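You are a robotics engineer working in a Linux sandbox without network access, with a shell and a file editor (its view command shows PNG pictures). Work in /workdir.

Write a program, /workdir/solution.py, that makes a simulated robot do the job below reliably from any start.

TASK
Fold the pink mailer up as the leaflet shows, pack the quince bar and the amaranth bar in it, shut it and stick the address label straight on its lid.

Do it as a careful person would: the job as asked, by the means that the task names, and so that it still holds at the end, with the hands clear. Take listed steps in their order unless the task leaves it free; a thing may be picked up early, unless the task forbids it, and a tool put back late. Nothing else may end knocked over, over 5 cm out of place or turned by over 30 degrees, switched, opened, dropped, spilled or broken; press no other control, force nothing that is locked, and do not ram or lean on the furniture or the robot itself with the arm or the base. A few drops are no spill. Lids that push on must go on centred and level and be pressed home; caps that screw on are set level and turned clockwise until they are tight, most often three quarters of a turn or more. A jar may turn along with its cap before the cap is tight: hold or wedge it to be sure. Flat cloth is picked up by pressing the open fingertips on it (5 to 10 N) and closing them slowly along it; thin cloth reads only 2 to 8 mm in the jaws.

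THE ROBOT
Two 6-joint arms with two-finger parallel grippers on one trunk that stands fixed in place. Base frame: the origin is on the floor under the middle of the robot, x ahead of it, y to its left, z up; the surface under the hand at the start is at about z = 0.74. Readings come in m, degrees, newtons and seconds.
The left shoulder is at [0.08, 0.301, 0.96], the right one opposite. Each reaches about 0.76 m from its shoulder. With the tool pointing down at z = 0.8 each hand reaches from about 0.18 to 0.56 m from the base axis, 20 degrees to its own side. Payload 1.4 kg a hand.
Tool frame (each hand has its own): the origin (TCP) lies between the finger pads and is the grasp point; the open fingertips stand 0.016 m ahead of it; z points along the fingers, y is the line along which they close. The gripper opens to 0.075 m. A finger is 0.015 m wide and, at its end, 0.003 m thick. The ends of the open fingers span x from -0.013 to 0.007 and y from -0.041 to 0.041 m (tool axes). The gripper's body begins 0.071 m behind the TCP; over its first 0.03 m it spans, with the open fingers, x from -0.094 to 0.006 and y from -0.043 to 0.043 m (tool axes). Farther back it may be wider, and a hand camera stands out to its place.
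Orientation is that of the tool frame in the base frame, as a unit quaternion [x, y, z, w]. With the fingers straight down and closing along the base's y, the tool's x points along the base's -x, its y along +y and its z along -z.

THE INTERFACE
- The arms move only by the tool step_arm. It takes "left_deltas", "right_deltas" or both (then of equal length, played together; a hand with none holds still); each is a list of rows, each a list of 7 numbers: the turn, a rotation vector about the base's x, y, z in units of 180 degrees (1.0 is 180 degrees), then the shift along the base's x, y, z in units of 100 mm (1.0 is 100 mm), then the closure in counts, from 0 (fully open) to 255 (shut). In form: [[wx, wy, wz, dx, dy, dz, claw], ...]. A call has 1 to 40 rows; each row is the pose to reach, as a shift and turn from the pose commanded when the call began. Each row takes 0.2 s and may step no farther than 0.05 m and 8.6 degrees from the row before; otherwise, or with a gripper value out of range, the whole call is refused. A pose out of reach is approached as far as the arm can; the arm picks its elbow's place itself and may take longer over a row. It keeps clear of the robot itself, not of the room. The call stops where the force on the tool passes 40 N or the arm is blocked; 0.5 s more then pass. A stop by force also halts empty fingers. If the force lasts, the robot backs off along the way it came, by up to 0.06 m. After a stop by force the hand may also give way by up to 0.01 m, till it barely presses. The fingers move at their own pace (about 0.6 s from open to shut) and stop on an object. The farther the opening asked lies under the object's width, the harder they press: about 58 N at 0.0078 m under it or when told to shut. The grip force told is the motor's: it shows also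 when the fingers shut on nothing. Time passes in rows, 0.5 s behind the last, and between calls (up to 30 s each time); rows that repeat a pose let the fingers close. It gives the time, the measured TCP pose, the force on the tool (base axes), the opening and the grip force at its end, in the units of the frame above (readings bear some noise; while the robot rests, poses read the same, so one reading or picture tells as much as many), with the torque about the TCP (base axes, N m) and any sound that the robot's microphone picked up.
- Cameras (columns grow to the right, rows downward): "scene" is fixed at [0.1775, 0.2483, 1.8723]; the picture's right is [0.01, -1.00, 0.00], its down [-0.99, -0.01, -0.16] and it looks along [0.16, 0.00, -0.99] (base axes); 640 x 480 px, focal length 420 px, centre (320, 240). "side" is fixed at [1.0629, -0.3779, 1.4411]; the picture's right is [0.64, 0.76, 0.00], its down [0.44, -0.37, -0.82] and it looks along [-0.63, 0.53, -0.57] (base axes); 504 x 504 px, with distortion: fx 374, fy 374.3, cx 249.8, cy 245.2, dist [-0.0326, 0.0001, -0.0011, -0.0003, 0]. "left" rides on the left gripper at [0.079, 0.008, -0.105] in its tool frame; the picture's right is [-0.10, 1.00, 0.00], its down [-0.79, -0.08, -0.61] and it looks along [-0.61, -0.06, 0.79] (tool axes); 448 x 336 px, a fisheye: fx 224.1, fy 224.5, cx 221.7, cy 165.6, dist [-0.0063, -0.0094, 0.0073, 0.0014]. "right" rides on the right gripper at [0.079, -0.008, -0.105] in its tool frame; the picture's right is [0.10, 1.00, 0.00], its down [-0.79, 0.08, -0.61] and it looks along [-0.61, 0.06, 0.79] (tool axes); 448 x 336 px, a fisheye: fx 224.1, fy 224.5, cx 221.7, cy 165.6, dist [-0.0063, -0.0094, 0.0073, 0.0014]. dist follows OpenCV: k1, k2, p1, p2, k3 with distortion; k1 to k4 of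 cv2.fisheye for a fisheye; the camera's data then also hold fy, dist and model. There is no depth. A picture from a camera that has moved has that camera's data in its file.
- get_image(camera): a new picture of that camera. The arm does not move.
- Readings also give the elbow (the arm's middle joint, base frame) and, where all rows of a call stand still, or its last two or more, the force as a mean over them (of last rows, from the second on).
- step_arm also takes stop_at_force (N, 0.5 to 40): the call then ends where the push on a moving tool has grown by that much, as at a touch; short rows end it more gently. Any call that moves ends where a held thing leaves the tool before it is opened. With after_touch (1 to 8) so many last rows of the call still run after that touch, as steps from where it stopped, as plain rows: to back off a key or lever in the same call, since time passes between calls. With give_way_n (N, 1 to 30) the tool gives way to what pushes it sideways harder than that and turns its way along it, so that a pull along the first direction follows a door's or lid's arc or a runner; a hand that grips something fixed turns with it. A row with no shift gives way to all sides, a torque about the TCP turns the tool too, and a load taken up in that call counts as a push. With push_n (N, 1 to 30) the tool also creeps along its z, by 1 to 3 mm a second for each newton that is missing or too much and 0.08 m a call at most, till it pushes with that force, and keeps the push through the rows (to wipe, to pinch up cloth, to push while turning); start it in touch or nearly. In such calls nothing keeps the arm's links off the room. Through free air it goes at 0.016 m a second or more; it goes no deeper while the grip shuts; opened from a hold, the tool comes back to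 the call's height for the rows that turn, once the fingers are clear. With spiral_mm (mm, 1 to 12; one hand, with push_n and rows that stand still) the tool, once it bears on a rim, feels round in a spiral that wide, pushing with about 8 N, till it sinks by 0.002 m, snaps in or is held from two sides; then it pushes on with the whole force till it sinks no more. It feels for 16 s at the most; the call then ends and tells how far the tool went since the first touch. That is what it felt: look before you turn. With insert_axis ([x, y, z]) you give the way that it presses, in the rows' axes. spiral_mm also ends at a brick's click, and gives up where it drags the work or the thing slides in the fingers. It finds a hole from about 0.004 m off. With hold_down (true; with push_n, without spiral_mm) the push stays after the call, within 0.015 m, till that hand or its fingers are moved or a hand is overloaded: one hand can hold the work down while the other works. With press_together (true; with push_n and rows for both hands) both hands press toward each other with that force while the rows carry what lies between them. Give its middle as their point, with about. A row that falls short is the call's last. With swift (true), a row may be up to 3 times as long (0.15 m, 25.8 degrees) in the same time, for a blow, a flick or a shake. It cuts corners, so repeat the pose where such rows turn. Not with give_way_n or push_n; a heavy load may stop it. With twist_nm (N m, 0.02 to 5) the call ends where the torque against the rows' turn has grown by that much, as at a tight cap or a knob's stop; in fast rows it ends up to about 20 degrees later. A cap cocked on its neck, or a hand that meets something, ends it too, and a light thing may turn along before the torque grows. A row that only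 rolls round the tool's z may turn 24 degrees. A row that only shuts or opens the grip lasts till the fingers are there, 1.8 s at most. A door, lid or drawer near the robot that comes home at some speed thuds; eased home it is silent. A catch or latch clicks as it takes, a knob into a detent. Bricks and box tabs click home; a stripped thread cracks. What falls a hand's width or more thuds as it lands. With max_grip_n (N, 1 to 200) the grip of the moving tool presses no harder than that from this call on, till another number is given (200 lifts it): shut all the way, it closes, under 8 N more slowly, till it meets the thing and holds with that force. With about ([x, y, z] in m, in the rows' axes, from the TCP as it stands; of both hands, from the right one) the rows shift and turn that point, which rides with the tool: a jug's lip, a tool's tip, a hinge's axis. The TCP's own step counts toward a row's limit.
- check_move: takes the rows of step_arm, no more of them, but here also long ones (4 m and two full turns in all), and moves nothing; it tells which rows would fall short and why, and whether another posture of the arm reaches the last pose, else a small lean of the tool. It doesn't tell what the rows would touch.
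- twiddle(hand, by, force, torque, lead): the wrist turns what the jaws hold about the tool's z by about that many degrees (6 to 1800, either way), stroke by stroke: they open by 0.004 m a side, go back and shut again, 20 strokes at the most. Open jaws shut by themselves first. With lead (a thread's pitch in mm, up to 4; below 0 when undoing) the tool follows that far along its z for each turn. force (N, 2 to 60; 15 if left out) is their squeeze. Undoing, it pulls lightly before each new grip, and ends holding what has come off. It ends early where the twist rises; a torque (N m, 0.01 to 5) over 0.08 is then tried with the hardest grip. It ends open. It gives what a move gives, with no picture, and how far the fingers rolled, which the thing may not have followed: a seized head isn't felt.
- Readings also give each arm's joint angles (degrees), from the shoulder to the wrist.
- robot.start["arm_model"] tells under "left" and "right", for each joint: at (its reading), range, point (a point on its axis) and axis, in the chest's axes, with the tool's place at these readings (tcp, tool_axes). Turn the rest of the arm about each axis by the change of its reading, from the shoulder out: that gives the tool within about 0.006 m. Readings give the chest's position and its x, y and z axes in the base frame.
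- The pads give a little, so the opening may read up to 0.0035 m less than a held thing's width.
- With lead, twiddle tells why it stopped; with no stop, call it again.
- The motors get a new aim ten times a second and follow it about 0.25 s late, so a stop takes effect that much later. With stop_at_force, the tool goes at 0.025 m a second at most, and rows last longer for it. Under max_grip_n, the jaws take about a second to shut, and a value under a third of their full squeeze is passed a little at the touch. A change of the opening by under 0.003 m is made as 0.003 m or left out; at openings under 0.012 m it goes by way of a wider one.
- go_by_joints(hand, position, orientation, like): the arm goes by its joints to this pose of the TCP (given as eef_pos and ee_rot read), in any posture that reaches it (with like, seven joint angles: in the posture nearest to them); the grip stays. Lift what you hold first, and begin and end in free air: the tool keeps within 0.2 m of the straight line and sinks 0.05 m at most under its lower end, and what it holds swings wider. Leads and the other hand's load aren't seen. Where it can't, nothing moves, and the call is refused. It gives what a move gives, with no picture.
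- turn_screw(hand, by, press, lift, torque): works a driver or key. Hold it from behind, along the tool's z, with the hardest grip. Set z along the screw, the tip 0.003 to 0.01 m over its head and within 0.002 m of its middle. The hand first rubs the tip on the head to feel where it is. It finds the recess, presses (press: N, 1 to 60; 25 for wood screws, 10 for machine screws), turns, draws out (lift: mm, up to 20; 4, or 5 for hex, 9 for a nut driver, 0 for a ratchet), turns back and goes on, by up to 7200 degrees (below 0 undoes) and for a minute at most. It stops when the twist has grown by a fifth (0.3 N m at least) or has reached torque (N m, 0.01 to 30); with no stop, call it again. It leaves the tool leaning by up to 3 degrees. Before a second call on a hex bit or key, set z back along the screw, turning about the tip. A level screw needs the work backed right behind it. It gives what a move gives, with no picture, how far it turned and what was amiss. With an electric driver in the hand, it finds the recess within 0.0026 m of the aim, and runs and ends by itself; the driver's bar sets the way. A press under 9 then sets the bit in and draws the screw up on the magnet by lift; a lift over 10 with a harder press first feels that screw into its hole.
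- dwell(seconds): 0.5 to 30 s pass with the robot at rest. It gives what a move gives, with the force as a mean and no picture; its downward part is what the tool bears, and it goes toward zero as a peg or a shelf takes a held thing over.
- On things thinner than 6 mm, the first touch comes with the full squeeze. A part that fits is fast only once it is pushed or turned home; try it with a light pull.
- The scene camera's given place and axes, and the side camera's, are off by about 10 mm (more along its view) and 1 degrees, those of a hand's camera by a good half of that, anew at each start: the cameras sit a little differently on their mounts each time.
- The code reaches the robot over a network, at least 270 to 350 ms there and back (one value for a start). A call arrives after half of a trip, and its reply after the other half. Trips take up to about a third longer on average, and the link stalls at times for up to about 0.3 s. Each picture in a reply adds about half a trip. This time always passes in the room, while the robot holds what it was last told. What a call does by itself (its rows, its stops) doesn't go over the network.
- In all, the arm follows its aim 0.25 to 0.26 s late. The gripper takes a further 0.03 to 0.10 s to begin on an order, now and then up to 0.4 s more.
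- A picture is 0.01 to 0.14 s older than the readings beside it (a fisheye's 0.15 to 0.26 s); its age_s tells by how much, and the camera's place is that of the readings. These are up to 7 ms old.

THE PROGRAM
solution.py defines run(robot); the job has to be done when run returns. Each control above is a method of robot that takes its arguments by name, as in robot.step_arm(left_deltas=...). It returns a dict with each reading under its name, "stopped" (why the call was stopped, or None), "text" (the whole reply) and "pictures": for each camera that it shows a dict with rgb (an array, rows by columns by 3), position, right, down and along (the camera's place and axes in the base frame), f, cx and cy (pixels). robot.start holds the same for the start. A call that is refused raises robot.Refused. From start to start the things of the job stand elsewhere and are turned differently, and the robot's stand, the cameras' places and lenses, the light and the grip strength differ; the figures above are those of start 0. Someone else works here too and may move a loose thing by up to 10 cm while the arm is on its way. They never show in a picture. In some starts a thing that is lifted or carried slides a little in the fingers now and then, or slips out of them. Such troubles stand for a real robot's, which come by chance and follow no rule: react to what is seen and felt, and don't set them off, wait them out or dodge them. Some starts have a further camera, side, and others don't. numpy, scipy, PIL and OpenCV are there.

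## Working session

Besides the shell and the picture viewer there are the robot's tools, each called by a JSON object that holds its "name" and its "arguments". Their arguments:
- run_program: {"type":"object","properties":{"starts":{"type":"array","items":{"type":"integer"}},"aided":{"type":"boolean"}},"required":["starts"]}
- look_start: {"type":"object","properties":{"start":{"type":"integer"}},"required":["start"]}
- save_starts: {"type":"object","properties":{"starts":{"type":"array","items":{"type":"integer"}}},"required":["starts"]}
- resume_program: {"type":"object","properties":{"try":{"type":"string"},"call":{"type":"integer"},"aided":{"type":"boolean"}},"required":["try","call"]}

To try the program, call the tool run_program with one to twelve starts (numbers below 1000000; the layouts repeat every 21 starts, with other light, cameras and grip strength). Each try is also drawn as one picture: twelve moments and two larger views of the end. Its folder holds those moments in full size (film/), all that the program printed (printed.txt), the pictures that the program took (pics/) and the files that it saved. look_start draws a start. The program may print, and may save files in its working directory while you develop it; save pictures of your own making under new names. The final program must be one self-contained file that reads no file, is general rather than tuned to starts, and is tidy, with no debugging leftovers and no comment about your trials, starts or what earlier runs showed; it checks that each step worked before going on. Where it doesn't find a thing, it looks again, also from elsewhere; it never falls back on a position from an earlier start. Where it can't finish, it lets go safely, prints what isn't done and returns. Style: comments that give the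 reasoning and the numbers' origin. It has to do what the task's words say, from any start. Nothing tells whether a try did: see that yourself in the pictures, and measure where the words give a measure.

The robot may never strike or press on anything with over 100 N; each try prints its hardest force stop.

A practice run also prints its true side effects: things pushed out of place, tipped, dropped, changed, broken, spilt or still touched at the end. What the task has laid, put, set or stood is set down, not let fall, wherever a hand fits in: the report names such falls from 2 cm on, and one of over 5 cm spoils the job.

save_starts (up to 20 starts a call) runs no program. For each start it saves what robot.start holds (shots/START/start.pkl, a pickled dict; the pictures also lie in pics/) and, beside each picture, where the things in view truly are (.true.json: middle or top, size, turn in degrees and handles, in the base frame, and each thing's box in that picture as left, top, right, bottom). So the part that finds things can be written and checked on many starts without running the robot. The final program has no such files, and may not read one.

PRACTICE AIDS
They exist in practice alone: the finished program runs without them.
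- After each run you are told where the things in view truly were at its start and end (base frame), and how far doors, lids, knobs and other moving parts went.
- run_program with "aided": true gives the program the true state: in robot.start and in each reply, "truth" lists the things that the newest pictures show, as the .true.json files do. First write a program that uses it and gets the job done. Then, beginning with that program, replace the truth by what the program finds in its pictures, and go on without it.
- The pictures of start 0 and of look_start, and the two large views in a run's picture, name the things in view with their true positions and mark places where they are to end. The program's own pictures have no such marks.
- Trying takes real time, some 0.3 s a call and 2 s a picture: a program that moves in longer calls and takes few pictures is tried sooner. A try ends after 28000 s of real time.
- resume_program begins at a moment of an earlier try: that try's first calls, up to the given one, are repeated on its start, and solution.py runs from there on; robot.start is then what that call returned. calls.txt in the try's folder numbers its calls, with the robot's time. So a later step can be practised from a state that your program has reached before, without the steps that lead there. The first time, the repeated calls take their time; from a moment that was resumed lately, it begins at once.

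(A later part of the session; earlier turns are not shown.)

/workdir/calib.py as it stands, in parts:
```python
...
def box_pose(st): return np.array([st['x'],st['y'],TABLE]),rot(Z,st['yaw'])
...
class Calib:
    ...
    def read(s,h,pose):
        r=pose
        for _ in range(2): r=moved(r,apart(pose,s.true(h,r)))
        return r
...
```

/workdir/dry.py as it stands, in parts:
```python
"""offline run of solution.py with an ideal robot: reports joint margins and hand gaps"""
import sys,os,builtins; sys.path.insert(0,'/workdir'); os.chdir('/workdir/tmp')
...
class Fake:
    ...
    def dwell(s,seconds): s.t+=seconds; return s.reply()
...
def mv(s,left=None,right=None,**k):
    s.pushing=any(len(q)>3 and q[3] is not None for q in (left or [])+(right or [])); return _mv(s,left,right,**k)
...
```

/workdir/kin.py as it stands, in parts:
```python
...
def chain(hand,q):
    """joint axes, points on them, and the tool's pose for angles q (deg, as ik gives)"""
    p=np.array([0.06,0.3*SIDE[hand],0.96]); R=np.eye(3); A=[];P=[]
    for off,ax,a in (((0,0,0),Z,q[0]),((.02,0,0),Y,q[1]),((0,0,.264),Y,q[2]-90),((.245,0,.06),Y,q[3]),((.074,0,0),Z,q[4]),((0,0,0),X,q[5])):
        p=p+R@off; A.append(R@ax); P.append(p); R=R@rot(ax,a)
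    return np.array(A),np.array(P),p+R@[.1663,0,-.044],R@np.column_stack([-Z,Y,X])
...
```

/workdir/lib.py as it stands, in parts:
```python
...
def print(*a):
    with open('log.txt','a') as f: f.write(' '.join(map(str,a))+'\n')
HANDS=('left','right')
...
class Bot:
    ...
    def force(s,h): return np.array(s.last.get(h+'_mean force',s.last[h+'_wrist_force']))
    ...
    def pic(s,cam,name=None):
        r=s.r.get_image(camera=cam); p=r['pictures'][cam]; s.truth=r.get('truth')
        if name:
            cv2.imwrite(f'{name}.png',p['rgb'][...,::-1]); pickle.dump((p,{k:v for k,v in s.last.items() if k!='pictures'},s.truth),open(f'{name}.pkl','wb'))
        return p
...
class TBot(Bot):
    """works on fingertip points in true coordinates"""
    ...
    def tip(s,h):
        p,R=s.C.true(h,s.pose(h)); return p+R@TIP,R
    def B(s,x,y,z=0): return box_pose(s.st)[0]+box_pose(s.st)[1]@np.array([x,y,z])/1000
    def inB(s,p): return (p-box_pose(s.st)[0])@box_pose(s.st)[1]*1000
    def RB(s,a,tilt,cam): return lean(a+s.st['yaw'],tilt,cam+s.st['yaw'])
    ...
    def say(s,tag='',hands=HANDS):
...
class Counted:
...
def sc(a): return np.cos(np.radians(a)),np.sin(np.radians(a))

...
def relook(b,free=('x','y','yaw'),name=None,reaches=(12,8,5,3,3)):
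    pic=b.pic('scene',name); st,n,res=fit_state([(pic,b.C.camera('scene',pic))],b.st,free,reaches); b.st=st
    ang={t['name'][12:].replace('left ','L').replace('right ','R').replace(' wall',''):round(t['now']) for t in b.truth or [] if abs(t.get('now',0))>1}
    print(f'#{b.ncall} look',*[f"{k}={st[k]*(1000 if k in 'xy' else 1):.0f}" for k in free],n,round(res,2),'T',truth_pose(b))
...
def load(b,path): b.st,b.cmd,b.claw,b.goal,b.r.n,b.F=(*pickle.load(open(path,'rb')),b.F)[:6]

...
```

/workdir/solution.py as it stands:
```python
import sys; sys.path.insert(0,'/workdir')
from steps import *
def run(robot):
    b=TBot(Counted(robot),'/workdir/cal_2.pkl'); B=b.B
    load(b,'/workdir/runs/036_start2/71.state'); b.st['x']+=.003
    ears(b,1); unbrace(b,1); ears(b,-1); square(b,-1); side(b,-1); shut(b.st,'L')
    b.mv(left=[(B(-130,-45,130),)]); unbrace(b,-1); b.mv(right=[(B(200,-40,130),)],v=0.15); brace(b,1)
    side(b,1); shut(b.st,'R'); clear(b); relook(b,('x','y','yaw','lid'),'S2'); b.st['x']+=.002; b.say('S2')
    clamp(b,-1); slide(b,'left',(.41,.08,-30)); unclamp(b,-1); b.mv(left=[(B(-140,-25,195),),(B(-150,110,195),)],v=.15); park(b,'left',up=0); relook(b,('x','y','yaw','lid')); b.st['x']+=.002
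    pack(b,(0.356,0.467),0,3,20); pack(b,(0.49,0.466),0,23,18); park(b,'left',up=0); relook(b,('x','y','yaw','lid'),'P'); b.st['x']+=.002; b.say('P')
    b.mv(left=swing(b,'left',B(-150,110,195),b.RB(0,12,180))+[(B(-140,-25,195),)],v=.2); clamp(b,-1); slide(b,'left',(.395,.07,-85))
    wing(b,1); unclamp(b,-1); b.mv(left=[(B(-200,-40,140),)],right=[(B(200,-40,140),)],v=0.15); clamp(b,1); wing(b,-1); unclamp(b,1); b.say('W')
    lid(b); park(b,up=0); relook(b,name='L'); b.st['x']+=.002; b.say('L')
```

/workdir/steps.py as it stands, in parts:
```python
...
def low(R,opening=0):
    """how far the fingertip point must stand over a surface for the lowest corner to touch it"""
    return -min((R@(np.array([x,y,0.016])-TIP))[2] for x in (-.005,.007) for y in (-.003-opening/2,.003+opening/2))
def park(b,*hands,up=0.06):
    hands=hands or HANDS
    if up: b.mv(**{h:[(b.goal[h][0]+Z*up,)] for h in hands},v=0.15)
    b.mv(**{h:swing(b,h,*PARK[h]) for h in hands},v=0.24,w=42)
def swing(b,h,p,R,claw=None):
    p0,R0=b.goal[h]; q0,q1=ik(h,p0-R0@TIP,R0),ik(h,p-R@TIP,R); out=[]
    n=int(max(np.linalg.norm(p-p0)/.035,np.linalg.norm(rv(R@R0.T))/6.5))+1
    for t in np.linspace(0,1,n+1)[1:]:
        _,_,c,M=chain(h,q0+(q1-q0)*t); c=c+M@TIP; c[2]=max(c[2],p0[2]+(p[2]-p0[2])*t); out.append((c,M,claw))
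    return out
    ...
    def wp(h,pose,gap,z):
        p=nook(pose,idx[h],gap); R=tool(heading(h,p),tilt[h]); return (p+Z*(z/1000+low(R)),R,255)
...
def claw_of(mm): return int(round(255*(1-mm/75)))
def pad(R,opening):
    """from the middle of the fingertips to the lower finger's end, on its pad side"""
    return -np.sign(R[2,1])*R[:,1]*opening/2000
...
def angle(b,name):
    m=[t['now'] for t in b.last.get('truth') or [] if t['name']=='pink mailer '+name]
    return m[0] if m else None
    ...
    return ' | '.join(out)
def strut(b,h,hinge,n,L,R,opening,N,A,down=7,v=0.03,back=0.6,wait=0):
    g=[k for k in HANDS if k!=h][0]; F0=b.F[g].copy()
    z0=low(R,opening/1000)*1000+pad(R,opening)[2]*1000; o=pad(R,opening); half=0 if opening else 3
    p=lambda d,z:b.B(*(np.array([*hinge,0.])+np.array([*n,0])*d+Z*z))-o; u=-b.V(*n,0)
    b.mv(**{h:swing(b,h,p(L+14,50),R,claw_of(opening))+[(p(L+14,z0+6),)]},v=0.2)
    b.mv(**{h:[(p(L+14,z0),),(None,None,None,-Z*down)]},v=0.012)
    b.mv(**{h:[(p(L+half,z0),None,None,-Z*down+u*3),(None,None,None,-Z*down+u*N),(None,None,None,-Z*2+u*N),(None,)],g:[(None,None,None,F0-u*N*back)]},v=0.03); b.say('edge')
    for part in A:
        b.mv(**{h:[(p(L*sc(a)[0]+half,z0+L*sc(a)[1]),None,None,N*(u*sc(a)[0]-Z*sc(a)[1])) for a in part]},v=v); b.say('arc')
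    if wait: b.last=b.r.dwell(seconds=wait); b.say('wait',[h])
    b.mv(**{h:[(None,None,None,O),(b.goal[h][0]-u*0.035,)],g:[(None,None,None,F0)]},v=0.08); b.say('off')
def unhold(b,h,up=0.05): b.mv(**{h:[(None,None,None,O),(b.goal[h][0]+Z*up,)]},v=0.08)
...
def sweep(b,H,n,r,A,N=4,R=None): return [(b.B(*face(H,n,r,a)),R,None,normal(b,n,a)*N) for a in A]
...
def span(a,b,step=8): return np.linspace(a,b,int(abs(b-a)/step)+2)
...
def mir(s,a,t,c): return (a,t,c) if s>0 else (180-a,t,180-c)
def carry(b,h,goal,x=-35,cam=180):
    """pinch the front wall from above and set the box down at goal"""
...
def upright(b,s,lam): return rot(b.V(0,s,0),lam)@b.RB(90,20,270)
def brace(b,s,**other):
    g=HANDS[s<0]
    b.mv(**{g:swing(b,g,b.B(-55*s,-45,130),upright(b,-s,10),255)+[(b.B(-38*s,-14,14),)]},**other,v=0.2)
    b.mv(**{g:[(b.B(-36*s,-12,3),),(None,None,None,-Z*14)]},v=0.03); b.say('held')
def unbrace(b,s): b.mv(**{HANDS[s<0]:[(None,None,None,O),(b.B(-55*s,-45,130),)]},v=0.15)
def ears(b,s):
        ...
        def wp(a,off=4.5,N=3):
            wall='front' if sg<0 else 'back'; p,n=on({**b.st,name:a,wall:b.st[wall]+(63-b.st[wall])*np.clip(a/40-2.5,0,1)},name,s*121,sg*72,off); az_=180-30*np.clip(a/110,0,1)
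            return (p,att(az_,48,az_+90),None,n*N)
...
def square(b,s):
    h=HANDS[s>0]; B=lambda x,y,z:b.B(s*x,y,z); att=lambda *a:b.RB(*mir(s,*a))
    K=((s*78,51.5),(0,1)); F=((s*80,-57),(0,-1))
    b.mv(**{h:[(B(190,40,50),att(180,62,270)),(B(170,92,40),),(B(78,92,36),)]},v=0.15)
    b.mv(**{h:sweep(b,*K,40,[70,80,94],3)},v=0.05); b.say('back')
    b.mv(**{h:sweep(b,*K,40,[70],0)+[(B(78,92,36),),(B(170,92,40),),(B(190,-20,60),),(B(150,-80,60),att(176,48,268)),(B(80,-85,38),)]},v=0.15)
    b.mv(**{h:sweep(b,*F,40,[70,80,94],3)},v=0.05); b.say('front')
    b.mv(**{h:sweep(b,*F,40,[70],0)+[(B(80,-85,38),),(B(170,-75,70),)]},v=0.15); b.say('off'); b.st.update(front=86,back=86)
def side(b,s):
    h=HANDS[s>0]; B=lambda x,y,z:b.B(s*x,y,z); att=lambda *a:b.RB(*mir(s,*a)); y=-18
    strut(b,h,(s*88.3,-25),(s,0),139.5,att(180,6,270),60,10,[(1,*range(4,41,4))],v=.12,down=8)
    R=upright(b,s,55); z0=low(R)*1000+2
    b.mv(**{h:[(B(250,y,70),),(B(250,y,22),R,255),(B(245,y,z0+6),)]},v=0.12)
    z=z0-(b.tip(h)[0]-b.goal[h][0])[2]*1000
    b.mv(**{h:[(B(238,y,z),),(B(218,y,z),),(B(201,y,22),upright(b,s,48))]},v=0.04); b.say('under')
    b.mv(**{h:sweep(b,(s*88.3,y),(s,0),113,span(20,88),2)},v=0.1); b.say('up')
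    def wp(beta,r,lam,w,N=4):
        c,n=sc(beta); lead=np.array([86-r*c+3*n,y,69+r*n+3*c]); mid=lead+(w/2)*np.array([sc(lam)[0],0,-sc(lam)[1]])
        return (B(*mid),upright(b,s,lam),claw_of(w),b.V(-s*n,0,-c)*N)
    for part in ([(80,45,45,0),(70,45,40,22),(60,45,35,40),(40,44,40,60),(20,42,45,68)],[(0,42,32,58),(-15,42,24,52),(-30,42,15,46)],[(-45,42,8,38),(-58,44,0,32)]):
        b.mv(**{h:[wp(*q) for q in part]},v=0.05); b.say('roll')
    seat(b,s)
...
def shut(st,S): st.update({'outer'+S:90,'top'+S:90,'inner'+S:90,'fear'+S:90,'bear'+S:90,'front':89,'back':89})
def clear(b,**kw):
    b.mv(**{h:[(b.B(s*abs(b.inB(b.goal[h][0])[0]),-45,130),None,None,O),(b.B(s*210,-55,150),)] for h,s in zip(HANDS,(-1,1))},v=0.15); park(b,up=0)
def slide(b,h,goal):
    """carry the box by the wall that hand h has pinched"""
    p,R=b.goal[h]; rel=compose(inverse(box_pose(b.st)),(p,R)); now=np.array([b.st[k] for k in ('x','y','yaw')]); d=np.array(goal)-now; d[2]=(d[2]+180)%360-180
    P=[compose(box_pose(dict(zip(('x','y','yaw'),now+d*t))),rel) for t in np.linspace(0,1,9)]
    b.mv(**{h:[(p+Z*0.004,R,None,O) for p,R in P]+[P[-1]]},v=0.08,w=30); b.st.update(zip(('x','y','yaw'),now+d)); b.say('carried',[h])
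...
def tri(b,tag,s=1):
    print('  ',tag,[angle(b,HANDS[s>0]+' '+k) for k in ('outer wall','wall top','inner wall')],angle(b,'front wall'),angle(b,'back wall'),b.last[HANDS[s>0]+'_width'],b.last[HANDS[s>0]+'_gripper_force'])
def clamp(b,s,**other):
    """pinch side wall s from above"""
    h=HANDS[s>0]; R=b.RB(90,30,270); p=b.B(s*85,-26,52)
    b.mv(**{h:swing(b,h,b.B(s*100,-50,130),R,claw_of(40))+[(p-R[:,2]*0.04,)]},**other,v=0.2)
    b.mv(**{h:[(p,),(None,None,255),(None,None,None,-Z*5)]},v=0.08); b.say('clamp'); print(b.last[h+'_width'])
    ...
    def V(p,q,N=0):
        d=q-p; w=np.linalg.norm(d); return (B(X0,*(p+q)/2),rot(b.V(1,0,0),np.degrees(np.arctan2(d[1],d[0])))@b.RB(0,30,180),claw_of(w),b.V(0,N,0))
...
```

```bash
cd /workdir; python - <<'E'
s=open('steps.py').read()
s=s.replace("down=7,v=0.03,back=0.6,wait=0):","down=7,v=0.03,back=0.6,wait=0,then=()):")
s=s.replace("""    if wait: b.last=b.r.dwell(seconds=wait); b.say('wait',[h])
    b.mv(**{h:[(None,None,None,O),(b.goal[h][0]-u*0.035,)]""","""    if then:
        b.mv(**{h:[(p(d,z),None,None,u*2) for d,z in then],g:[(None,None,None,F0)]},v=0.08); b.say('then'); b.last=b.r.dwell(seconds=wait)
        b.mv(**{h:[(p(d,z),None,None,O) for d,z in then[::-1]]+[(p(L,85),),(p(L,125),)]},v=0.12); b.say('off'); return
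    if wait: b.last=b.r.dwell(seconds=wait); b.say('wait',[h])
    b.mv(**{h:[(None,None,None,O),(b.goal[h][0]-u*0.035,)]""")
a=s.index("    strut(b,h,(s*88.3,-25)"); e=s.index("    def wp(beta,r,lam")
s=s[:a]+"""    strut(b,h,(s*88.3,-25),(s,0),139.5,att(180,6,270),60,10,[(1,*range(4,41,4))],v=.12,down=8,wait=3,then=[(85,92),(55,103),(10,108)])
    b.mv(**{h:[(B(228,y,125),upright(b,s,38),255),(B(222,y,56),),(B(192,y,56),)]},v=0.12); b.say('under')
    b.mv(**{h:sweep(b,(s*88.3,y),(s,0),113,span(36,88),2,upright(b,s,48))},v=0.1); b.say('up')
"""+s[e:]
s=s.replace("""b.B(-55*s,-45,130),upright(b,-s,10),255)+[(b.B(-38*s,-14,14),)]""","""b.B(-65*s,-45,130),upright(b,-s,22),255)+[(b.B(-28*s,-14,14),)]""").replace("b.B(-36*s,-12,3)","b.B(-24*s,-12,3)").replace("(None,None,None,O),(b.B(-55*s,-45,130),)","(None,None,None,O),(b.B(-65*s,-45,130),)")
open('steps.py','w').write(s)
s=open('solution.py').read()
s=s.replace("v=0.15); brace(b,1)","v=0.15); clamp(b,-1); b.mv(left=[(None,None,None,-Z*12)])").replace("shut(b.st,'R'); clear(b); relook(b,('x','y','yaw','lid'),'S2'); b.st['x']+=.002; b.say('S2')\n    clamp(b,-1); slide(b,'left',(.41,.08,-30))","shut(b.st,'R'); b.mv(right=[(B(150,-50,130),),(B(210,-55,150),)],v=.15); park(b,'right',up=0); b.say('S2')\n    slide(b,'left',(.41,.08,-38))")
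open('solution.py','w').write(s)
E
python dry.py; python tmp/low.py; sed -i "s/b.st\['x'\]+=.003$/b.st['x']+=.003; b.st['y']+=.04/" solution.py; python dry.py | grep -v '^  near' | cut -c1-300; python tmp/low.py; sed -i "s/; b.st\['y'\]+=.04//" solution.py
```

```text
- held | fearR | off | bearR | off | held | fearL | off | bearL | off
  near {'left': (2, 'wingL', 9, 10)} | back | front | off | edge | arc
  hands 32 mm at row 7/8 | then | off | under | up | roll | roll | roll
  hands 30 mm at row 3/4
  near {'left': (-1, 'tuck', 3, 4)}
  near {'left': (-1, 'tuck', 2, 5)}
  near {'left': (-1, 'tuck', 0, 5)} | drag
[0. 0. 0.]
  near {'left': (0, 'tuck', 0, 4)} | clamp
0.009 | edge | arc | then | off | under | up | roll | roll
  hands 16 mm at row 1/2 | roll
  hands 15 mm at row 3/4
  hands 19 mm at row 0/4
  near {'right': (-1, 'fearR', 2, 4)}
  hands 21 mm at row 0/5
  near {'right': (1, 'tuck', 4, 5)}
  hands 22 mm at row 0/5
  near {'right': (-1, 'fearR', 2, 5)}
  hands 21 mm at row 2/6 | drag
[0. 0. 0.]
  hands 21 mm at row 2/4
  hands 21 mm at row 0/4
  near {'right': (1, 'tuck', 0, 4)} | S2 | carried
grip 0.009 0 | over | down
[0. 0. 0.]
  near {'left': (2, 'lid', 4, 20)} | out
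[]
grip 0.009 0 | over | down
[0. 0. 0.]
  near {'left': (2, 'lid', 2, 19)} | out
[] | P | clamp
0.009 | carried
  near {'right': (0, 'wingR', 2, 9)} | wing
  near {'right': (2, 'lid', 5, 6)} | wing
  near {'right': (2, 'tuck', 5, 6)} | wing
0.025
  near {'right': (-1, 'wingR', 8, 14)} | off | clamp
0.009
  near {'left': (0, 'wingL', 2, 9)} | wing
  near {'left': (2, 'wingL', 5, 6)} | wing
  near {'left': (1, 'tuck', 5, 6)} | wing
0.025
  near {'left': (-1, 'wingL', 8, 14)} | off | W | rim
[0. 0. 0.] | lid | lid | free | tuck | edge | edge | edge | edge | rest | vee | vee | vee | down | off | press
[0. 0. 0.] | press
[0. 0. 0.] | press
[0. 0. 0.] | press | off | L
 time 389
0 [ 0.411 -0.248] 0 ['1fearR', '24edge', '2off', '3bearR', '4off']
12 [ 0.323 -0.26 ] 0 ['1fearR', '24edge', '2off']
- held | fearR | off | bearR | off | held | fearL | off | bearL | off
  low margin left 1 row 5/10 [ 16.  80.  41.  87. -57.  31.]
  low margin left 1 row 5/16 [ 16.  80.  41.  87. -57.  31.] | front | off | edge | arc
  hands 30 mm at row 7/8 | then | off | under | up | roll | roll | roll
[0. 0. 0.]
0.009 | edge | arc | then | off | under | up | roll | roll
  hands 13 mm at row 1/2 | roll
  hands 11 mm at row 2/4
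  hands 15 mm at row 0/4
  hands 15 mm at row 4/5
  hands 16 mm at row 0/5
  hands 18 mm at row 5/6 | drag
[0. 0. 0.]
  hands 18 mm at row 3/4
  hands 17 mm at row 0/4
grip 0.009 0 | over | down
[0. 0. 0.]
[]
grip 0.009 0 | over | down
[0. 0. 0.]
[] | P | clamp
0.009 | carried
0.025
0.009
0.025
[0. 0. 0.] | lid | lid | free | tuck | edge | edge | edge | edge | rest | vee | vee | vee | down | off | press
[0. 0. 0.] | press
[0. 0. 0.] | press
[0. 0. 0.] | press | off | L
 time 389
0 [ 0.411 -0.248] 18 []
```

```bash
cd /workdir; python - <<'E'
s=open('solution.py').read()
s=s.replace("v=0.15); clamp(b,-1); b.mv(left=[(None,None,None,-Z*12)])","v=0.15); brace(b,1)").replace("b.mv(right=[(B(150,-50,130),),(B(210,-55,150),)],v=.15); park(b,'right',up=0); b.say('S2')\n    slide","clear(b); relook(b,('x','y','yaw','lid'),'S2'); b.st['x']+=.002; b.say('S2')\n    clamp(b,-1); slide")
s=s.replace("b.st['x']+=.003\n","b.st['x']+=.003; carry(b,'right',(.385,.105,-90),35); park(b,'right'); relook(b); b.st['x']+=.002\n")
open('solution.py','w').write(s)
s=open('steps.py').read()
s=s.replace("(B(190,40,50),att(180,62,270)),(B(170,92,40),),","(B(185,40,60),att(180,50,270)),(B(165,92,40),att(180,60,270)),").replace("(B(170,92,40),),(B(190,-20,60),),(B(150,-80,60)","(B(165,92,40),),(B(185,-20,60),att(180,48,270)),(B(150,-80,60)")
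open('steps.py','w').write(s)
E
python dry.py | cut -c1-200 | head -40; grep -n "carry" runs/036_start2/*.py | head -3
```

```text
  low margin right -24 row 23/24 [ 49.  40.  70.  77.  -5. 142.]
  low margin right -24 row 0/11 [ 49.  41.  72.  74.  -5. 142.]
  near {'right': (-1, 'front', 6, 11)} | pinch
0.009
  low margin right -27 row 9/10 [ 52.  50.  74.  64.  -5. 145.] | carried
  low margin right -28 row 8/9 [ 53.  49.  58.  81.  -5. 146.]
  near {'right': (-1, 'front', 2, 9)}
  low margin right -28 row 1/2 [ 53.  51.  40.  97.  -5. 146.]
  low margin right -20 row 0/18 [ 47.  48.  44.  95.  -4. 138.] | held | fearR | off | bearR | off | held | fearL | off | bearL | off
  near {'left': (0, 'wingL', 7, 8)} | back | front | off | edge | arc
  hands 30 mm at row 7/8 | then | off | under | up | roll | roll | roll
  near {'left': (-1, 'tuck', 3, 4)}
  near {'left': (-1, 'tuck', 2, 5)}
  near {'left': (-1, 'tuck', 0, 5)} | drag
[0. 0. 0.]
  near {'left': (0, 'tuck', 0, 4)}
  near {'left': (0, 'tuck', 8, 9)} | held | edge | arc | then | off | under | up | roll | roll
  hands 29 mm at row 1/2 | roll
  hands 22 mm at row 3/4
  hands 25 mm at row 0/4
  near {'right': (-1, 'fearR', 2, 4)}
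  hands 29 mm at row 4/5
  near {'right': (1, 'tuck', 4, 5)}
  hands 29 mm at row 0/5
  near {'right': (-1, 'fearR', 2, 5)}
  hands 31 mm at row 0/6 | drag
[0. 0. 0.]
  hands 30 mm at row 3/4
  hands 29 mm at row 0/4
  near {'right': (1, 'tuck', 0, 4)} | S2 | clamp
0.009 | carried
grip 0.009 0 | over | down
[0. 0. 0.]
  near {'left': (2, 'lid', 4, 20)} | out
[]
grip 0.009 0 | over | down
[0. 0. 0.]
  near {'left': (2, 'lid', 2, 19)} | out
[] | P | clamp
0.009 | carried
8:    carry(b,'left',(0.385,0.07,-90)); park(b,'left',up=0.03)
```

```bash
cd /workdir; sed -n 4,12p runs/036_start2/solution.py; python - <<'E'
s=open('solution.py').read()
s=s.replace("load(b,'/workdir/runs/036_start2/71.state'); b.st['x']+=.003; carry(b,'right',(.385,.105,-90),35); park(b,'right'); relook(b); b.st['x']+=.002","load(b,'/workdir/runs/036_start2/71.state'); b.st['x']+=.003; carry(b,'left',(.385,.105,-90)); park(b,'left',up=.03); relook(b); b.st['x']+=.002")
open('solution.py','w').write(s)
E
python dry.py | cut -c1-200 | head -4
```

```text
def run(robot):
    b=TBot(Counted(robot),'/workdir/cal_2.pkl'); B=b.B; s=1
    load(b,'/workdir/runs/035_start2/63.state')
    b.mv(left=[(B(-200,100,230),b.RB(-35,20,160)),(B(-150,-40,190),)],v=0.2)
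    carry(b,'left',(0.385,0.07,-90)); park(b,'left',up=0.03)
    relook(b,POSE,'A'); b.say('A')
    ears(b,-1); unbrace(b,-1); ears(b,1); square(b,1); side(b,1); y=-18; tri(b,'rolled')
    def wp(x,z,lam,w,N=4,D=0):
        mid=np.array([x,y,z])+(w/2)*np.array([sc(lam)[0],0,-sc(lam)[1]])
  near {'left': (-1, 'front', 6, 11)} | pinch
0.009 | carried
  near {'left': (-1, 'front', 2, 9)} | held | fearR | off | bearR | off | held | fearL | off | bearL | off
  near {'left': (0, 'wingL', 7, 8)} | back | front | off | edge | arc
```

{"name": "resume_program", "arguments": {"try": "036_start2", "call": 71, "aided": true}}

```text
start 2: the program ran to its end; ended at 350 s after 47 calls; force stops 0; side effects: dulces box is still touched; dulces box left front ear is still touched; picture: runs/057_start2/film.png
truly, at the start (base frame, m): pink mailer middle [0.375, -0.019, 0.741], turned -68.0 degrees; quince bar middle [0.354, 0.323, 0.75], turned 17.0 degrees; pink mailer inside top [0.378, -0.018, 0.743], turned -68.0 degrees; amaranth bar middle [0.543, 0.259, 0.749], turned -116.0 degrees; address label middle [0.458, -0.297, 0.815], turned -123.0 degrees; pink mailer front wall middle [0.296, -0.051, 0.741], turned to 0.0 degrees (shut 90.0, open 0.0); pink mailer right front ear middle [0.337, -0.15, 0.741], turned to -0.0 degrees (shut 90.0, open 0.0); pink mailer left inner wall middle [0.301, 0.163, 0.741], turned to -0.0 degrees (shut 90.0, open 0.0); pink mailer left wall top middle [0.315, 0.129, 0.741], turned to -0.0 degrees (shut 90.0, open 0.0); pink mailer right outer wall middle [0.421, -0.133, 0.741], turned to -0.0 degrees (shut 90.0, open 0.0); pink mailer left outer wall middle [0.329, 0.094, 0.741], turned to -0.0 degrees (shut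 90.0, open 0.0); pink mailer right wall top middle [0.435, -0.167, 0.741], turned to -0.0 degrees (shut 90.0, open 0.0); pink mailer left back ear middle [0.412, 0.112, 0.741], turned to 0.0 degrees (shut 90.0, open 0.0); pink mailer left front ear middle [0.256, 0.049, 0.741], turned to -0.0 degrees (shut 90.0, open 0.0); pink mailer right inner wall middle [0.448, -0.201, 0.741], turned to -0.0 degrees (shut 90.0, open 0.0); pink mailer right back ear middle [0.493, -0.088, 0.741], turned to 0.0 degrees (shut 90.0, open 0.0)
truly, at the end (base frame, m): pink mailer middle [0.391, 0.102, 0.741], turned -91.0 degrees; quince bar middle [0.356, 0.467, 0.75], turned 0.0 degrees; pink mailer inside top [0.395, 0.102, 0.743], turned -91.0 degrees; amaranth bar middle [0.49, 0.466, 0.749], turned -180.0 degrees; address label middle [0.458, -0.297, 0.815], turned -123.0 degrees; pink mailer left front ear middle [0.362, 0.187, 0.775], turned to 89.9 degrees (shut 90.0, open 0.0); pink mailer left outer wall middle [0.393, 0.224, 0.741], turned to -0.0 degrees (shut 90.0, open 0.0); pink mailer front wall middle [0.338, 0.103, 0.775], turned to 88.1 degrees (shut 90.0, open 0.0); pink mailer right front ear middle [0.36, 0.016, 0.775], turned to 85.6 degrees (shut 90.0, open 0.0); pink mailer left back ear middle [0.431, 0.186, 0.779], turned to 90.7 degrees (shut 90.0, open 0.0); pink mailer left wall top middle [0.393, 0.262, 0.742], turned to 6.8 degrees (shut 90.0, open 0.0); pink mailer back wall middle [0.452, 0.101, 0.774], turned to 74.0 degrees (shut 90.0, open 0.0); pink mailer right outer wall middle [0.389, -0.021, 0.742], turned to 0.1 degrees (shut 90.0, open 0.0); pink mailer left inner wall middle [0.394, 0.298, 0.747], turned to 1.8 degrees (shut 90.0,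 open 0.0); pink mailer right wall top middle [0.389, -0.058, 0.742], turned to 0.1 degrees (shut 90.0, open 0.0); pink mailer left lid wing middle [0.477, 0.203, 0.854], turned to -0.8 degrees (shut 90.0, open 0.0)
truly, parts that move: pink mailer front wall turns from 90 (shut) to 0 (open) degrees: 0 at the start, 0 to 92.7 on the way, 88.1 at the end; pink mailer right front ear turns from 90 (shut) to 0 (open) degrees: -0 at the start, -13.2 to 146.7 on the way, 85.6 at the end; pink mailer left inner wall turns from 90 (shut) to 0 (open) degrees: -0 at the start, -0 to 1.8 on the way, 1.8 at the end; pink mailer left wall top turns from 90 (shut) to 0 (open) degrees: -0 at the start, -0 to 6.8 on the way, 6.8 at the end; pink mailer right outer wall turns from 90 (shut) to 0 (open) degrees: -0 at the start, -0 to 0.3 on the way, 0.1 at the end; pink mailer left outer wall turns from 90 (shut) to 0 (open) degrees: -0 at the start, -0 to 0.1 on the way, -0 at the end; pink mailer right wall top turns from 90 (shut) to 0 (open) degrees: -0 at the start, -0 to 0.1 on the way, 0.1 at the end; pink mailer left back ear turns from 90 (shut) to 0 (open) degrees: 0 at the start, -12.9 to 154.6 on the way, 90.7 at the end
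```

```bash
cd /workdir; cat $(ls -d runs/* | tail -1)/log.txt | cut -c1-250
```

```text
#73 pinch l -34,-52,42 front=90 Lfear=-13 back=74 Lbear=-13 Rfear=-13 
0.0023
#74 carried l -71,-56,41 box off -36,-1 yaw -0 tilt 0
#78 look x=385 y=104 yaw=-90 169 0.23 T ([0.388, 0.104], -90.0, 0)
#80 held l -26,-17,1 e-2,-5,-2 r 173,-91,102 front=87 
#82 fearR l -26,-17,1 e-2,-5,-2 r 62,-42,33 e2,-5,1 Rfear=146 front=70 Rbear=-13 
#84 off r 150,-47,66 Rfear=86 
#86 bearR l -25,-17,1 e-1,-5,-2 r 57,47,33 Rbear=163 back=62 
#88 off r 150,23,64 Rbear=97 
#91 held l -169,-93,99 r 30,-16,2 e6,-4,-1 back=65 
#93 fearL l -58,-44,30 e2,-7,-1 r 30,-16,2 e6,-4,-1 Lfear=156 front=67 
#95 off l -147,-47,63 front=70 Lfear=91 
#97 bearL l -55,46,30 r 30,-16,2 e6,-4,-1 Lbear=154 back=59 
#99 off l -146,23,63 Lbear=91 back=64 
#101 back l -79,59,42 e-1,5,0 r 30,-16,2 e6,-4,-1 Lwing=-6 back=87 
#103 front l -81,-59,40 r 30,-16,2 e6,-4,-1 front=93 back=74 
#104 off l -168,-75,70 r 30,-16,2 e6,-4,-1 front=88 
#107 edge l -195,-24,2 r 26,-15,4 
#108 arc l -146,-22,90 e19,3,-4 r 26,-15,4 Lwall top=7 Lwing=-1 
#109 then l -61,-25,111 e7,0,0 r 30,-16,2 e6,-4,-1 
#111 off l -198,-27,127 r 30,-16,2 e6,-4,-1 
#112 under l -191,-20,55 r 30,-16,2 e6,-4,-1 
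#113 up l -92,-21,116 e5,-3,1 r 30,-16,2 e6,-4,-1 
#114 roll l -73,-22,57 e-1,-4,-6 r 30,-15,2 e6,-3,-1 
#115 roll l -78,-25,39 e-7,-7,-6 r 30,-15,2 e6,-3,-1 
#116 roll l -87,-27,30 e-11,-9,-3 r 30,-15,2 e6,-3,-1 
   low [0.0, 6.8, 1.8] 87.7 74.0 0.0346 0.1
   hard [-0.0, 6.8, 1.8] 88.1 74.0 0.002 58.8
```

```bash
cd /workdir; cp solution.py tmp/chain.py; cat > solution.py <<'E'
import sys; sys.path.insert(0,'/workdir')
from steps import *
def trial(b,s,y,lean,N,v,down=8,rest=2,A=(1,4,8,12)):
    h=HANDS[s>0]; g=HANDS[s<0]; F0=b.F[g].copy(); R=b.RB(*mir(s,180,lean,270)); L=139.5; op=60
    z0=low(R,op/1000)*1000+pad(R,op)[2]*1000; o=pad(R,op)
    p=lambda d,z:b.B(s*(88.3+d),y,z)-o; u=-b.V(s,0,0)
    b.mv(**{h:swing(b,h,p(L+14,40),R,claw_of(op))+[(p(L+14,z0+6),)]},v=0.2)
    b.mv(**{h:[(p(L+14,z0),),(None,None,None,-Z*down)]},v=0.012)
    b.mv(**{h:[(p(L,z0),None,None,-Z*down+u*3),(None,None,None,-Z*down+u*N),(None,None,None,-Z*rest+u*N),(None,)],g:[(None,None,None,F0-u*N*.6)]},v=0.03)
    rd=lambda:f"{s*b.inB(b.tip(h)[0]+o)[0]-88.3-L:.1f},{b.inB(b.tip(h)[0]+o)[2]-z0:.1f} F{s*(b.force(h)@box_pose(b.st)[1])[0]:.0f},{b.force(h)[2]:.0f} {[angle(b,h+' '+k) for k in ('outer wall','wall top','inner wall')]}"
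    out=[rd()]
    b.mv(**{h:[(p(L*sc(a)[0],z0+L*sc(a)[1]),None,None,N*(u*sc(a)[0]-Z*sc(a)[1])) for a in A]},v=v); out.append(rd())
    b.mv(**{h:[(None,None,None,O),(p(L+14,40),)],g:[(None,None,None,F0)]},v=0.08)
    print(y,lean,N,v,down,rest,' | '.join(out))
def run(robot):
    b=TBot(Counted(robot),'/workdir/cal_2.pkl'); B=b.B
    load(b,'/workdir/runs/057_start2/104.state')
    for k in [(-25,6,10,.12),(-25,6,10,.03),(-25,6,6,.03),(-25,6,14,.03),(-25,12,10,.03),(-25,12,10,.12),(0,6,10,.03),(-38,6,10,.03),(-25,6,10,.12,8,6),(-25,18,8,.06)]: trial(b,-1,*k)
    b.pic('left','l'); b.say('end')
E
```

```text
(no output)
```

{"name": "resume_program", "arguments": {"try": "057_start2", "call": 104, "aided": true}}

```text
start 2: the program ran to its end; ended at 417 s after 51 calls; force stops 0; side effects: dulces box is still touched; picture: runs/058_start2/film.png
truly, at the start (base frame, m): pink mailer middle [0.375, -0.019, 0.741], turned -68.0 degrees; quince bar middle [0.354, 0.323, 0.75], turned 17.0 degrees; pink mailer inside top [0.378, -0.018, 0.743], turned -68.0 degrees; amaranth bar middle [0.543, 0.259, 0.749], turned -116.0 degrees; address label middle [0.458, -0.297, 0.815], turned -123.0 degrees; pink mailer front wall middle [0.296, -0.051, 0.741], turned to 0.0 degrees (shut 90.0, open 0.0); pink mailer right front ear middle [0.337, -0.15, 0.741], turned to -0.0 degrees (shut 90.0, open 0.0); pink mailer left inner wall middle [0.301, 0.163, 0.741], turned to -0.0 degrees (shut 90.0, open 0.0); pink mailer left wall top middle [0.315, 0.129, 0.741], turned to -0.0 degrees (shut 90.0, open 0.0); pink mailer right outer wall middle [0.421, -0.133, 0.741], turned to -0.0 degrees (shut 90.0, open 0.0); pink mailer left outer wall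 middle [0.329, 0.094, 0.741], turned to -0.0 degrees (shut 90.0, open 0.0); pink mailer right wall top middle [0.435, -0.167, 0.741], turned to -0.0 degrees (shut 90.0, open 0.0); pink mailer left back ear middle [0.412, 0.112, 0.741], turned to 0.0 degrees (shut 90.0, open 0.0); pink mailer left front ear middle [0.256, 0.049, 0.741], turned to -0.0 degrees (shut 90.0, open 0.0); pink mailer right inner wall middle [0.448, -0.201, 0.741], turned to -0.0 degrees (shut 90.0, open 0.0); pink mailer right back ear middle [0.493, -0.088, 0.741], turned to 0.0 degrees (shut 90.0, open 0.0)
truly, at the end (base frame, m): pink mailer middle [0.391, 0.107, 0.741], turned -91.0 degrees; quince bar middle [0.356, 0.467, 0.75], turned 0.0 degrees; pink mailer inside top [0.395, 0.107, 0.743], turned -91.0 degrees; amaranth bar middle [0.49, 0.466, 0.749], turned -180.0 degrees; address label middle [0.458, -0.297, 0.815], turned -123.0 degrees; pink mailer front wall middle [0.338, 0.108, 0.775], turned to 87.6 degrees (shut 90.0, open 0.0); pink mailer right front ear middle [0.36, 0.021, 0.775], turned to 85.5 degrees (shut 90.0, open 0.0); pink mailer left inner wall middle [0.395, 0.303, 0.742], turned to 0.1 degrees (shut 90.0, open 0.0); pink mailer right back ear middle [0.429, 0.024, 0.779], turned to 96.4 degrees (shut 90.0, open 0.0); pink mailer back wall middle [0.452, 0.106, 0.774], turned to 74.1 degrees (shut 90.0, open 0.0); pink mailer left wall top middle [0.394, 0.267, 0.742], turned to -0.0 degrees (shut 90.0, open 0.0); pink mailer right outer wall middle [0.389, -0.016, 0.742], turned to 0.0 degrees (shut 90.0, open 0.0); pink mailer left outer wall middle [0.393, 0.229, 0.742], turned to 0.0 degrees (shut 90.0, open 0.0); pink mailer left front ear middle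 [0.363, 0.192, 0.775], turned to 91.1 degrees (shut 90.0, open 0.0); pink mailer right wall top middle [0.389, -0.053, 0.742], turned to 0.1 degrees (shut 90.0, open 0.0); pink mailer left back ear middle [0.431, 0.191, 0.779], turned to 90.6 degrees (shut 90.0, open 0.0)
truly, parts that move: pink mailer front wall turns from 90 (shut) to 0 (open) degrees: 0 at the start, 0 to 92.7 on the way, 87.6 at the end; pink mailer right front ear turns from 90 (shut) to 0 (open) degrees: -0 at the start, -13.2 to 146.7 on the way, 85.5 at the end; pink mailer left inner wall turns from 90 (shut) to 0 (open) degrees: -0 at the start, -0 to 12.6 on the way, 0.1 at the end; pink mailer left wall top turns from 90 (shut) to 0 (open) degrees: -0 at the start, -0 to 12.2 on the way, -0 at the end; pink mailer right outer wall turns from 90 (shut) to 0 (open) degrees: -0 at the start, -0 to 0.3 on the way, 0 at the end; pink mailer left outer wall turns from 90 (shut) to 0 (open) degrees: -0 at the start, -0 to 4.5 on the way, 0 at the end; pink mailer right wall top turns from 90 (shut) to 0 (open) degrees: -0 at the start, -0 to 0.1 on the way, 0.1 at the end; pink mailer left back ear turns from 90 (shut) to 0 (open) degrees: 0 at the start, -12.9 to 154.6 on the way, 90.6 at the end
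```

```bash
cd /workdir; cat $(ls -d runs/* | tail -1)/log.txt | cut -c1-250
```

```text
-25 6 10 0.12 8 2 -2.4,-1.6 F7,2 [0.0, -0.0, -0.0] | -6.7,27.1 F8,-0 [1.3, 10.6, 10.6]
-25 6 10 0.03 8 2 -2.0,-1.6 F8,2 [0.1, -0.0, 0.1] | -6.7,27.4 F6,-1 [0.0, 12.2, 12.2]
-25 6 6 0.03 8 2 -0.4,-1.5 F6,1 [0.0, -0.0, 0.1] | -4.1,26.8 F4,-1 [4.5, 7.5, 7.1]
-25 6 14 0.03 8 2 1.0,-2.0 F13,0 [0.0, -0.0, 0.1] | -4.2,26.2 F11,2 [-0.0, 11.5, 12.6]
-25 12 10 0.03 8 2 2.1,-2.3 F7,4 [0.0, -0.0, 0.1] | -2.6,25.7 F7,-1 [-0.0, 11.6, 11.9]
-25 12 10 0.12 8 2 2.4,-2.3 F9,5 [0.0, -0.0, 0.1] | -2.6,25.7 F8,0 [-0.0, 11.4, 11.7]
0 6 10 0.03 8 2 4.3,-2.3 F11,2 [0.0, 0.0, 0.1] | 0.1,24.4 F8,-1 [-0.0, 10.6, 11.1]
-38 6 10 0.03 8 2 2.4,-1.6 F8,-0 [0.1, -0.0, 0.1] | -2.3,25.4 F8,1 [-0.0, 11.5, 11.7]
-25 6 10 0.12 8 6 2.1,-2.5 F9,6 [0.0, -0.0, 0.1] | -2.7,26.1 F8,-0 [-0.0, 11.7, 12.0]
-25 18 8 0.06 8 2 2.9,-2.1 F7,3 [0.0, -0.0, 0.1] | -2.3,25.2 F9,-1 [-0.0, 11.1, 11.5]
#155 end l -213,-26,47 r 26,-14,3 front=88 Rfear=86 Rbear=96 back=74 Lfear=91 Lbear=91 
```

```bash
cd /workdir; grep -h -E "^#[0-9]+ (edge|arc|under|up|roll) " runs/04[23]_start2/log.txt | cut -c1-200 | head -30; grep -h -B1 -A1 -E " arc " runs/03[6-9]_start2/log.txt | cut -c1-160 | head
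```

```text
#128 edge l -196,-24,2 r 37,-15,4 
#129 arc l -159,-25,88 e7,0,-6 r 38,-14,7 Lwall top=4 box off 1,6 yaw -1 tilt 6
#132 under l -202,-17,19 r 42,-14,3 e6,-2,0 Linner=9 Lwall top=15 Louter=9 box off 2,7 yaw -1 tilt 0
#133 up l -92,-19,115 r 42,-14,3 e6,-2,0 box off 2,7 yaw -1 tilt 0
#134 roll l -67,-21,83 r 40,-12,6 Linner=12 Lwall top=38 Louter=90 box off 3,7 yaw -1 tilt 0
#135 roll l -73,-23,47 e-3,-5,3 r 41,-11,6 e5,1,3 Lwall top=93 Linner=27 Lbear=89 box off 4,7 yaw -1 tilt 0
#136 roll l -81,-22,43 r 41,-11,6 e5,1,3 Lfear=89 Lwall top=98 Linner=57 box off 3,7 yaw -1 tilt 0
#100 edge l -34,-17,3 e2,-5,0 r 195,-25,5 
#101 arc l -34,-16,3 r 154,-20,92 e-11,5,-1 Rinner=14 Rwall top=30 Router=20 
#104 under l -36,-16,2 r 205,-17,22 Rinner=4 Rwall top=15 Router=10 
#105 up l -36,-16,2 r 98,-18,119 e1,0,5 Rinner=8 Rwall top=21 Router=75 
#106 roll l -36,-16,2 r 73,-21,62 Rwall top=64 Rfear=89 Rinner=13 Router=89 
#107 roll l -36,-16,2 r 79,-22,42 e8,-4,-3 Rwall top=88 Rinner=46 
#108 roll l -36,-16,2 r 86,-21,32 e9,-3,-1 Rinner=64 Rwall top=98 
#123 edge l -196,-24,2 r 38,-18,3 e2,-6,0 
#124 arc l -147,-20,90 e19,5,-3 r 38,-16,3 Lwall top=5 box off 2,7 yaw -3 tilt 0
#127 under l -202,-17,19 r 43,-16,0 e7,-4,-3 Linner=10 Lwall top=16 Louter=8 box off 2,7 yaw -3 tilt 0
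#128 up l -94,-20,115 r 43,-16,0 e7,-4,-3 box off 2,7 yaw -3 tilt 0
#129 roll l -70,-21,61 r 43,-16,0 e7,-4,-3 Lwall top=58 Linner=15 Louter=90 box off 2,7 yaw -3 tilt 0
#130 roll l -74,-23,41 e-3,-5,-4 r 43,-16,0 e7,-4,-3 Lwall top=99 Linner=26 box off 2,7 yaw -3 tilt 0
#131 roll l -82,-23,31 e-6,-5,-3 r 43,-16,0 e7,-4,-3 Linner=58 box off 2,7 yaw -3 tilt 0
#100 edge l -33,-17,3 e3,-5,0 r 196,-25,4 box off 1,5 yaw -0 tilt 0
#101 arc l -33,-16,3 r 134,-21,111 e-10,4,-2 Rinner=14 Rwall top=28 Router=34 box off 1,5 yaw -0 tilt 0
#102 off l -36,-17,2 e0,-5,-1 r 182,-25,115 Rinner=1 Rwall top=9 box off 1,5 yaw -0 tilt 0
```

```bash
cd /workdir; python - <<'E'
s=open('steps.py').read()
a=s.index("    strut(b,h,(s*88.3,-25)"); e=s.index("    b.mv(**{h:[(B(228,y,125)")
s=s[:a]+"    rise(b,s)\n"+s[e:]
s+='''
def rise(b,s,y=-25):
    h=HANDS[s>0]; g=HANDS[s<0]; F0=b.F[g].copy(); R=b.RB(*mir(s,180,6,270)); op=60
    z0=low(R,op/1000)*1000+pad(R,op)[2]*1000; o=pad(R,op); u=-b.V(s,0,0)
    p=lambda x,z:b.B(s*x,y,z+z0)-o
    b.mv(**{h:swing(b,h,p(242,50),R,claw_of(op))+[(p(242,6),)]},v=0.2)
    b.mv(**{h:[(p(242,0),),(None,None,None,-Z*8)]},v=0.012)
    b.mv(**{h:[(p(228,0),None,None,-Z*8+u*3),(None,None,None,-Z*8+u*9),(None,None,None,-Z*2+u*9),(None,)],g:[(None,None,None,F0-u*4)]},v=0.03); b.say('edge')
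    for part in ([(228,4,9),(227,12,8),(225,20,6),(221,28,3)],[(200,36,2),(188,45,2)],[(160,65,2),(130,85,2),(95,100,2)]):
        b.mv(**{h:[(p(x,z),None,None,u*N) for x,z,N in part],g:[(None,None,None,F0)]},v=0.06); b.say('rise'); tri(b,'',s)
    b.last=b.r.dwell(seconds=3)
    b.mv(**{h:[(p(x,z),None,None,O) for x,z in ((140,90),(215,80),(225,125))]},v=0.12); b.say('off'); tri(b,'',s)
'''
open('steps.py','w').write(s)
s=open('tmp/chain.py').read()
a=s.index("    load(b,"); e=s.index("side(b,-1)")
s=s[:a]+"    load(b,'/workdir/runs/057_start2/104.state'); "+s[e:]
open('solution.py','w').write(s)
E
python dry.py | cut -c1-200 | head -3
```

```text
- edge | rise | rise
  hands 26 mm at row 10/11 | rise | off | under | up | roll | roll | roll
  near {'left': (1, 'fearL', 3, 4)}
```

{"name": "resume_program", "arguments": {"try": "057_start2", "call": 104, "aided": true}}

```text
start 2: the program ran to its end; ended at 350 s after 15 calls; force stops 0; side effects: dulces box is still touched; dulces box left front ear is still touched; picture: runs/059_start2/film.png
truly, at the start (base frame, m): pink mailer middle [0.375, -0.019, 0.741], turned -68.0 degrees; quince bar middle [0.354, 0.323, 0.75], turned 17.0 degrees; pink mailer inside top [0.378, -0.018, 0.743], turned -68.0 degrees; amaranth bar middle [0.543, 0.259, 0.749], turned -116.0 degrees; address label middle [0.458, -0.297, 0.815], turned -123.0 degrees; pink mailer front wall middle [0.296, -0.051, 0.741], turned to 0.0 degrees (shut 90.0, open 0.0); pink mailer right front ear middle [0.337, -0.15, 0.741], turned to -0.0 degrees (shut 90.0, open 0.0); pink mailer left inner wall middle [0.301, 0.163, 0.741], turned to -0.0 degrees (shut 90.0, open 0.0); pink mailer left wall top middle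 [0.315, 0.129, 0.741], turned to -0.0 degrees (shut 90.0, open 0.0); pink mailer right outer wall middle [0.421, -0.133, 0.741], turned to -0.0 degrees (shut 90.0, open 0.0); pink mailer left outer wall middle [0.329, 0.094, 0.741], turned to -0.0 degrees (shut 90.0, open 0.0); pink mailer right wall top middle [0.435, -0.167, 0.741], turned to -0.0 degrees (shut 90.0, open 0.0); pink mailer left back ear middle [0.412, 0.112, 0.741], turned to 0.0 degrees (shut 90.0, open 0.0); pink mailer left front ear middle [0.256, 0.049, 0.741], turned to -0.0 degrees (shut 90.0, open 0.0); pink mailer right inner wall middle [0.448, -0.201, 0.741], turned to -0.0 degrees (shut 90.0, open 0.0); pink mailer right back ear middle [0.493, -0.088, 0.741], turned to 0.0 degrees (shut 90.0, open 0.0)
truly, at the end (base frame, m): pink mailer middle [0.391, 0.102, 0.741], turned -91.0 degrees; quince bar middle [0.356, 0.467, 0.75], turned 0.0 degrees; pink mailer inside top [0.395, 0.102, 0.743], turned -91.0 degrees; amaranth bar middle [0.49, 0.466, 0.749], turned -180.0 degrees; address label middle [0.458, -0.297, 0.815], turned -123.0 degrees; pink mailer left front ear middle [0.362, 0.187, 0.775], turned to 90.1 degrees (shut 90.0, open 0.0); pink mailer front wall middle [0.338, 0.102, 0.775], turned to 88.1 degrees (shut 90.0, open 0.0); pink mailer left outer wall middle [0.393, 0.224, 0.742], turned to 0.0 degrees (shut 90.0, open 0.0); pink mailer right front ear middle [0.36, 0.015, 0.775], turned to 85.6 degrees (shut 90.0, open 0.0); pink mailer left back ear middle [0.431, 0.186, 0.779], turned to 90.7 degrees (shut 90.0, open 0.0); pink mailer right back ear middle [0.428, 0.019, 0.779], turned to 96.4 degrees (shut 90.0, open 0.0); pink mailer left wall top middle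 [0.393, 0.262, 0.742], turned to -0.4 degrees (shut 90.0, open 0.0); pink mailer back wall middle [0.452, 0.101, 0.774], turned to 74.0 degrees (shut 90.0, open 0.0); pink mailer right outer wall middle [0.389, -0.021, 0.742], turned to 0.1 degrees (shut 90.0, open 0.0); pink mailer left inner wall middle [0.394, 0.292, 0.76], turned to 35.3 degrees (shut 90.0, open 0.0); pink mailer right wall top middle [0.389, -0.058, 0.742], turned to 0.1 degrees (shut 90.0, open 0.0)
truly, parts that move: pink mailer front wall turns from 90 (shut) to 0 (open) degrees: 0 at the start, 0 to 88.1 on the way, 88.1 at the end; pink mailer right front ear turns from 90 (shut) to 0 (open) degrees: -0 at the start, -0 to 85.6 on the way, 85.6 at the end; pink mailer left inner wall turns from 90 (shut) to 0 (open) degrees: -0 at the start, -0 to 35.3 on the way, 35.3 at the end; pink mailer left wall top turns from 90 (shut) to 0 (open) degrees: -0 at the start, -0.4 to 12.4 on the way, -0.4 at the end; pink mailer right outer wall turns from 90 (shut) to 0 (open) degrees: -0 at the start, -0 to 0.1 on the way, 0.1 at the end; pink mailer left outer wall turns from 90 (shut) to 0 (open) degrees: -0 at the start, -0.1 to 5.6 on the way, 0 at the end; pink mailer right wall top turns from 90 (shut) to 0 (open) degrees: -0 at the start, -0 to 0.1 on the way, 0.1 at the end; pink mailer left back ear turns from 90 (shut) to 0 (open) degrees: 0 at the start, 0 to 90.7 on the way, 90.7 at the end
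```

```bash
cd /workdir; cat $(ls -d runs/* | tail -1)/log.txt | cut -c1-220
```

```text
#107 edge l -195,-24,2 r 28,-15,3 front=88 Rfear=86 Rbear=96 back=74 Lfear=91 Lbear=91 
#108 rise l -193,-25,30 r 30,-16,2 e6,-4,-1 Linner=6 Lwall top=6 Louter=6 
    [5.6, 6.3, 5.9] 87.7 74.0 0.0605 1.3
#109 rise l -175,-25,48 e-17,0,0 r 30,-16,2 e6,-4,-1 Linner=34 Lwall top=12 Louter=-0 
    [-0.1, 12.4, 33.7] 87.7 74.0 0.0608 4.2
#110 rise l -59,-23,104 e6,2,1 r 30,-16,2 e6,-4,-1 
    [0.0, None, None] 87.7 74.0 0.0601 0.0
#112 off l -194,-26,128 r 30,-16,2 e6,-4,-1 
    [None, None, 35.3] 87.7 74.0 0.0601 0.0
#113 under l -191,-19,55 r 30,-16,2 e6,-4,-1 Lwall top=-0 
#114 up l -92,-21,116 e5,-3,1 r 30,-16,2 e6,-4,-1 
#115 roll l -72,-22,57 e0,-4,-6 r 30,-16,2 e6,-4,-1 
#116 roll l -77,-26,40 e-7,-8,-5 r 30,-16,2 e6,-4,-1 
#117 roll l -86,-26,31 e-10,-8,-3 r 30,-16,2 e6,-4,-1 
   low [0.0, -0.4, 35.3] 87.7 74.0 0.0346 0.2
   hard [0.0, -0.4, 35.3] 88.1 74.0 0.002 58.6
```

```bash
cd /workdir; python - <<'E'
s=open('steps.py').read()
a=s.index("    for part in ([(228,4,9)"); e=s.index("    b.last=b.r.dwell(seconds=3)\n    b.mv(**{h:[(p(x,z),None,None,O) for x,z in ((140")
s=s[:a]+'''    b.mv(**{h:[(p(160+68*sc(a)[0],68*sc(a)[1]),None,None,N*(u*sc(a)[0]-Z*sc(a)[1])) for a,N in ((3,9),(10,8),(17,7),(25,6),(35,5),(45,4),(55,3),(64,3))],g:[(None,None,None,F0)]},v=0.06); b.say('rise'); tri(b,'',s)
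    b.last=b.r.dwell(seconds=3)
    b.mv(**{h:[(p(238,55),None,None,O),(p(240,5),)]},v=0.1); tri(b,'rest',s)
    for part in ([(222,5),(212,13),(200,29)],[(188,48),(160,72)],[(130,90),(95,100)]):
        b.mv(**{h:[(p(x,z),None,None,u*2) for x,z in part]},v=0.06); b.say('rise'); tri(b,'',s)
'''+s[e:]
open('steps.py','w').write(s)
E
```

```text
(no output)
```

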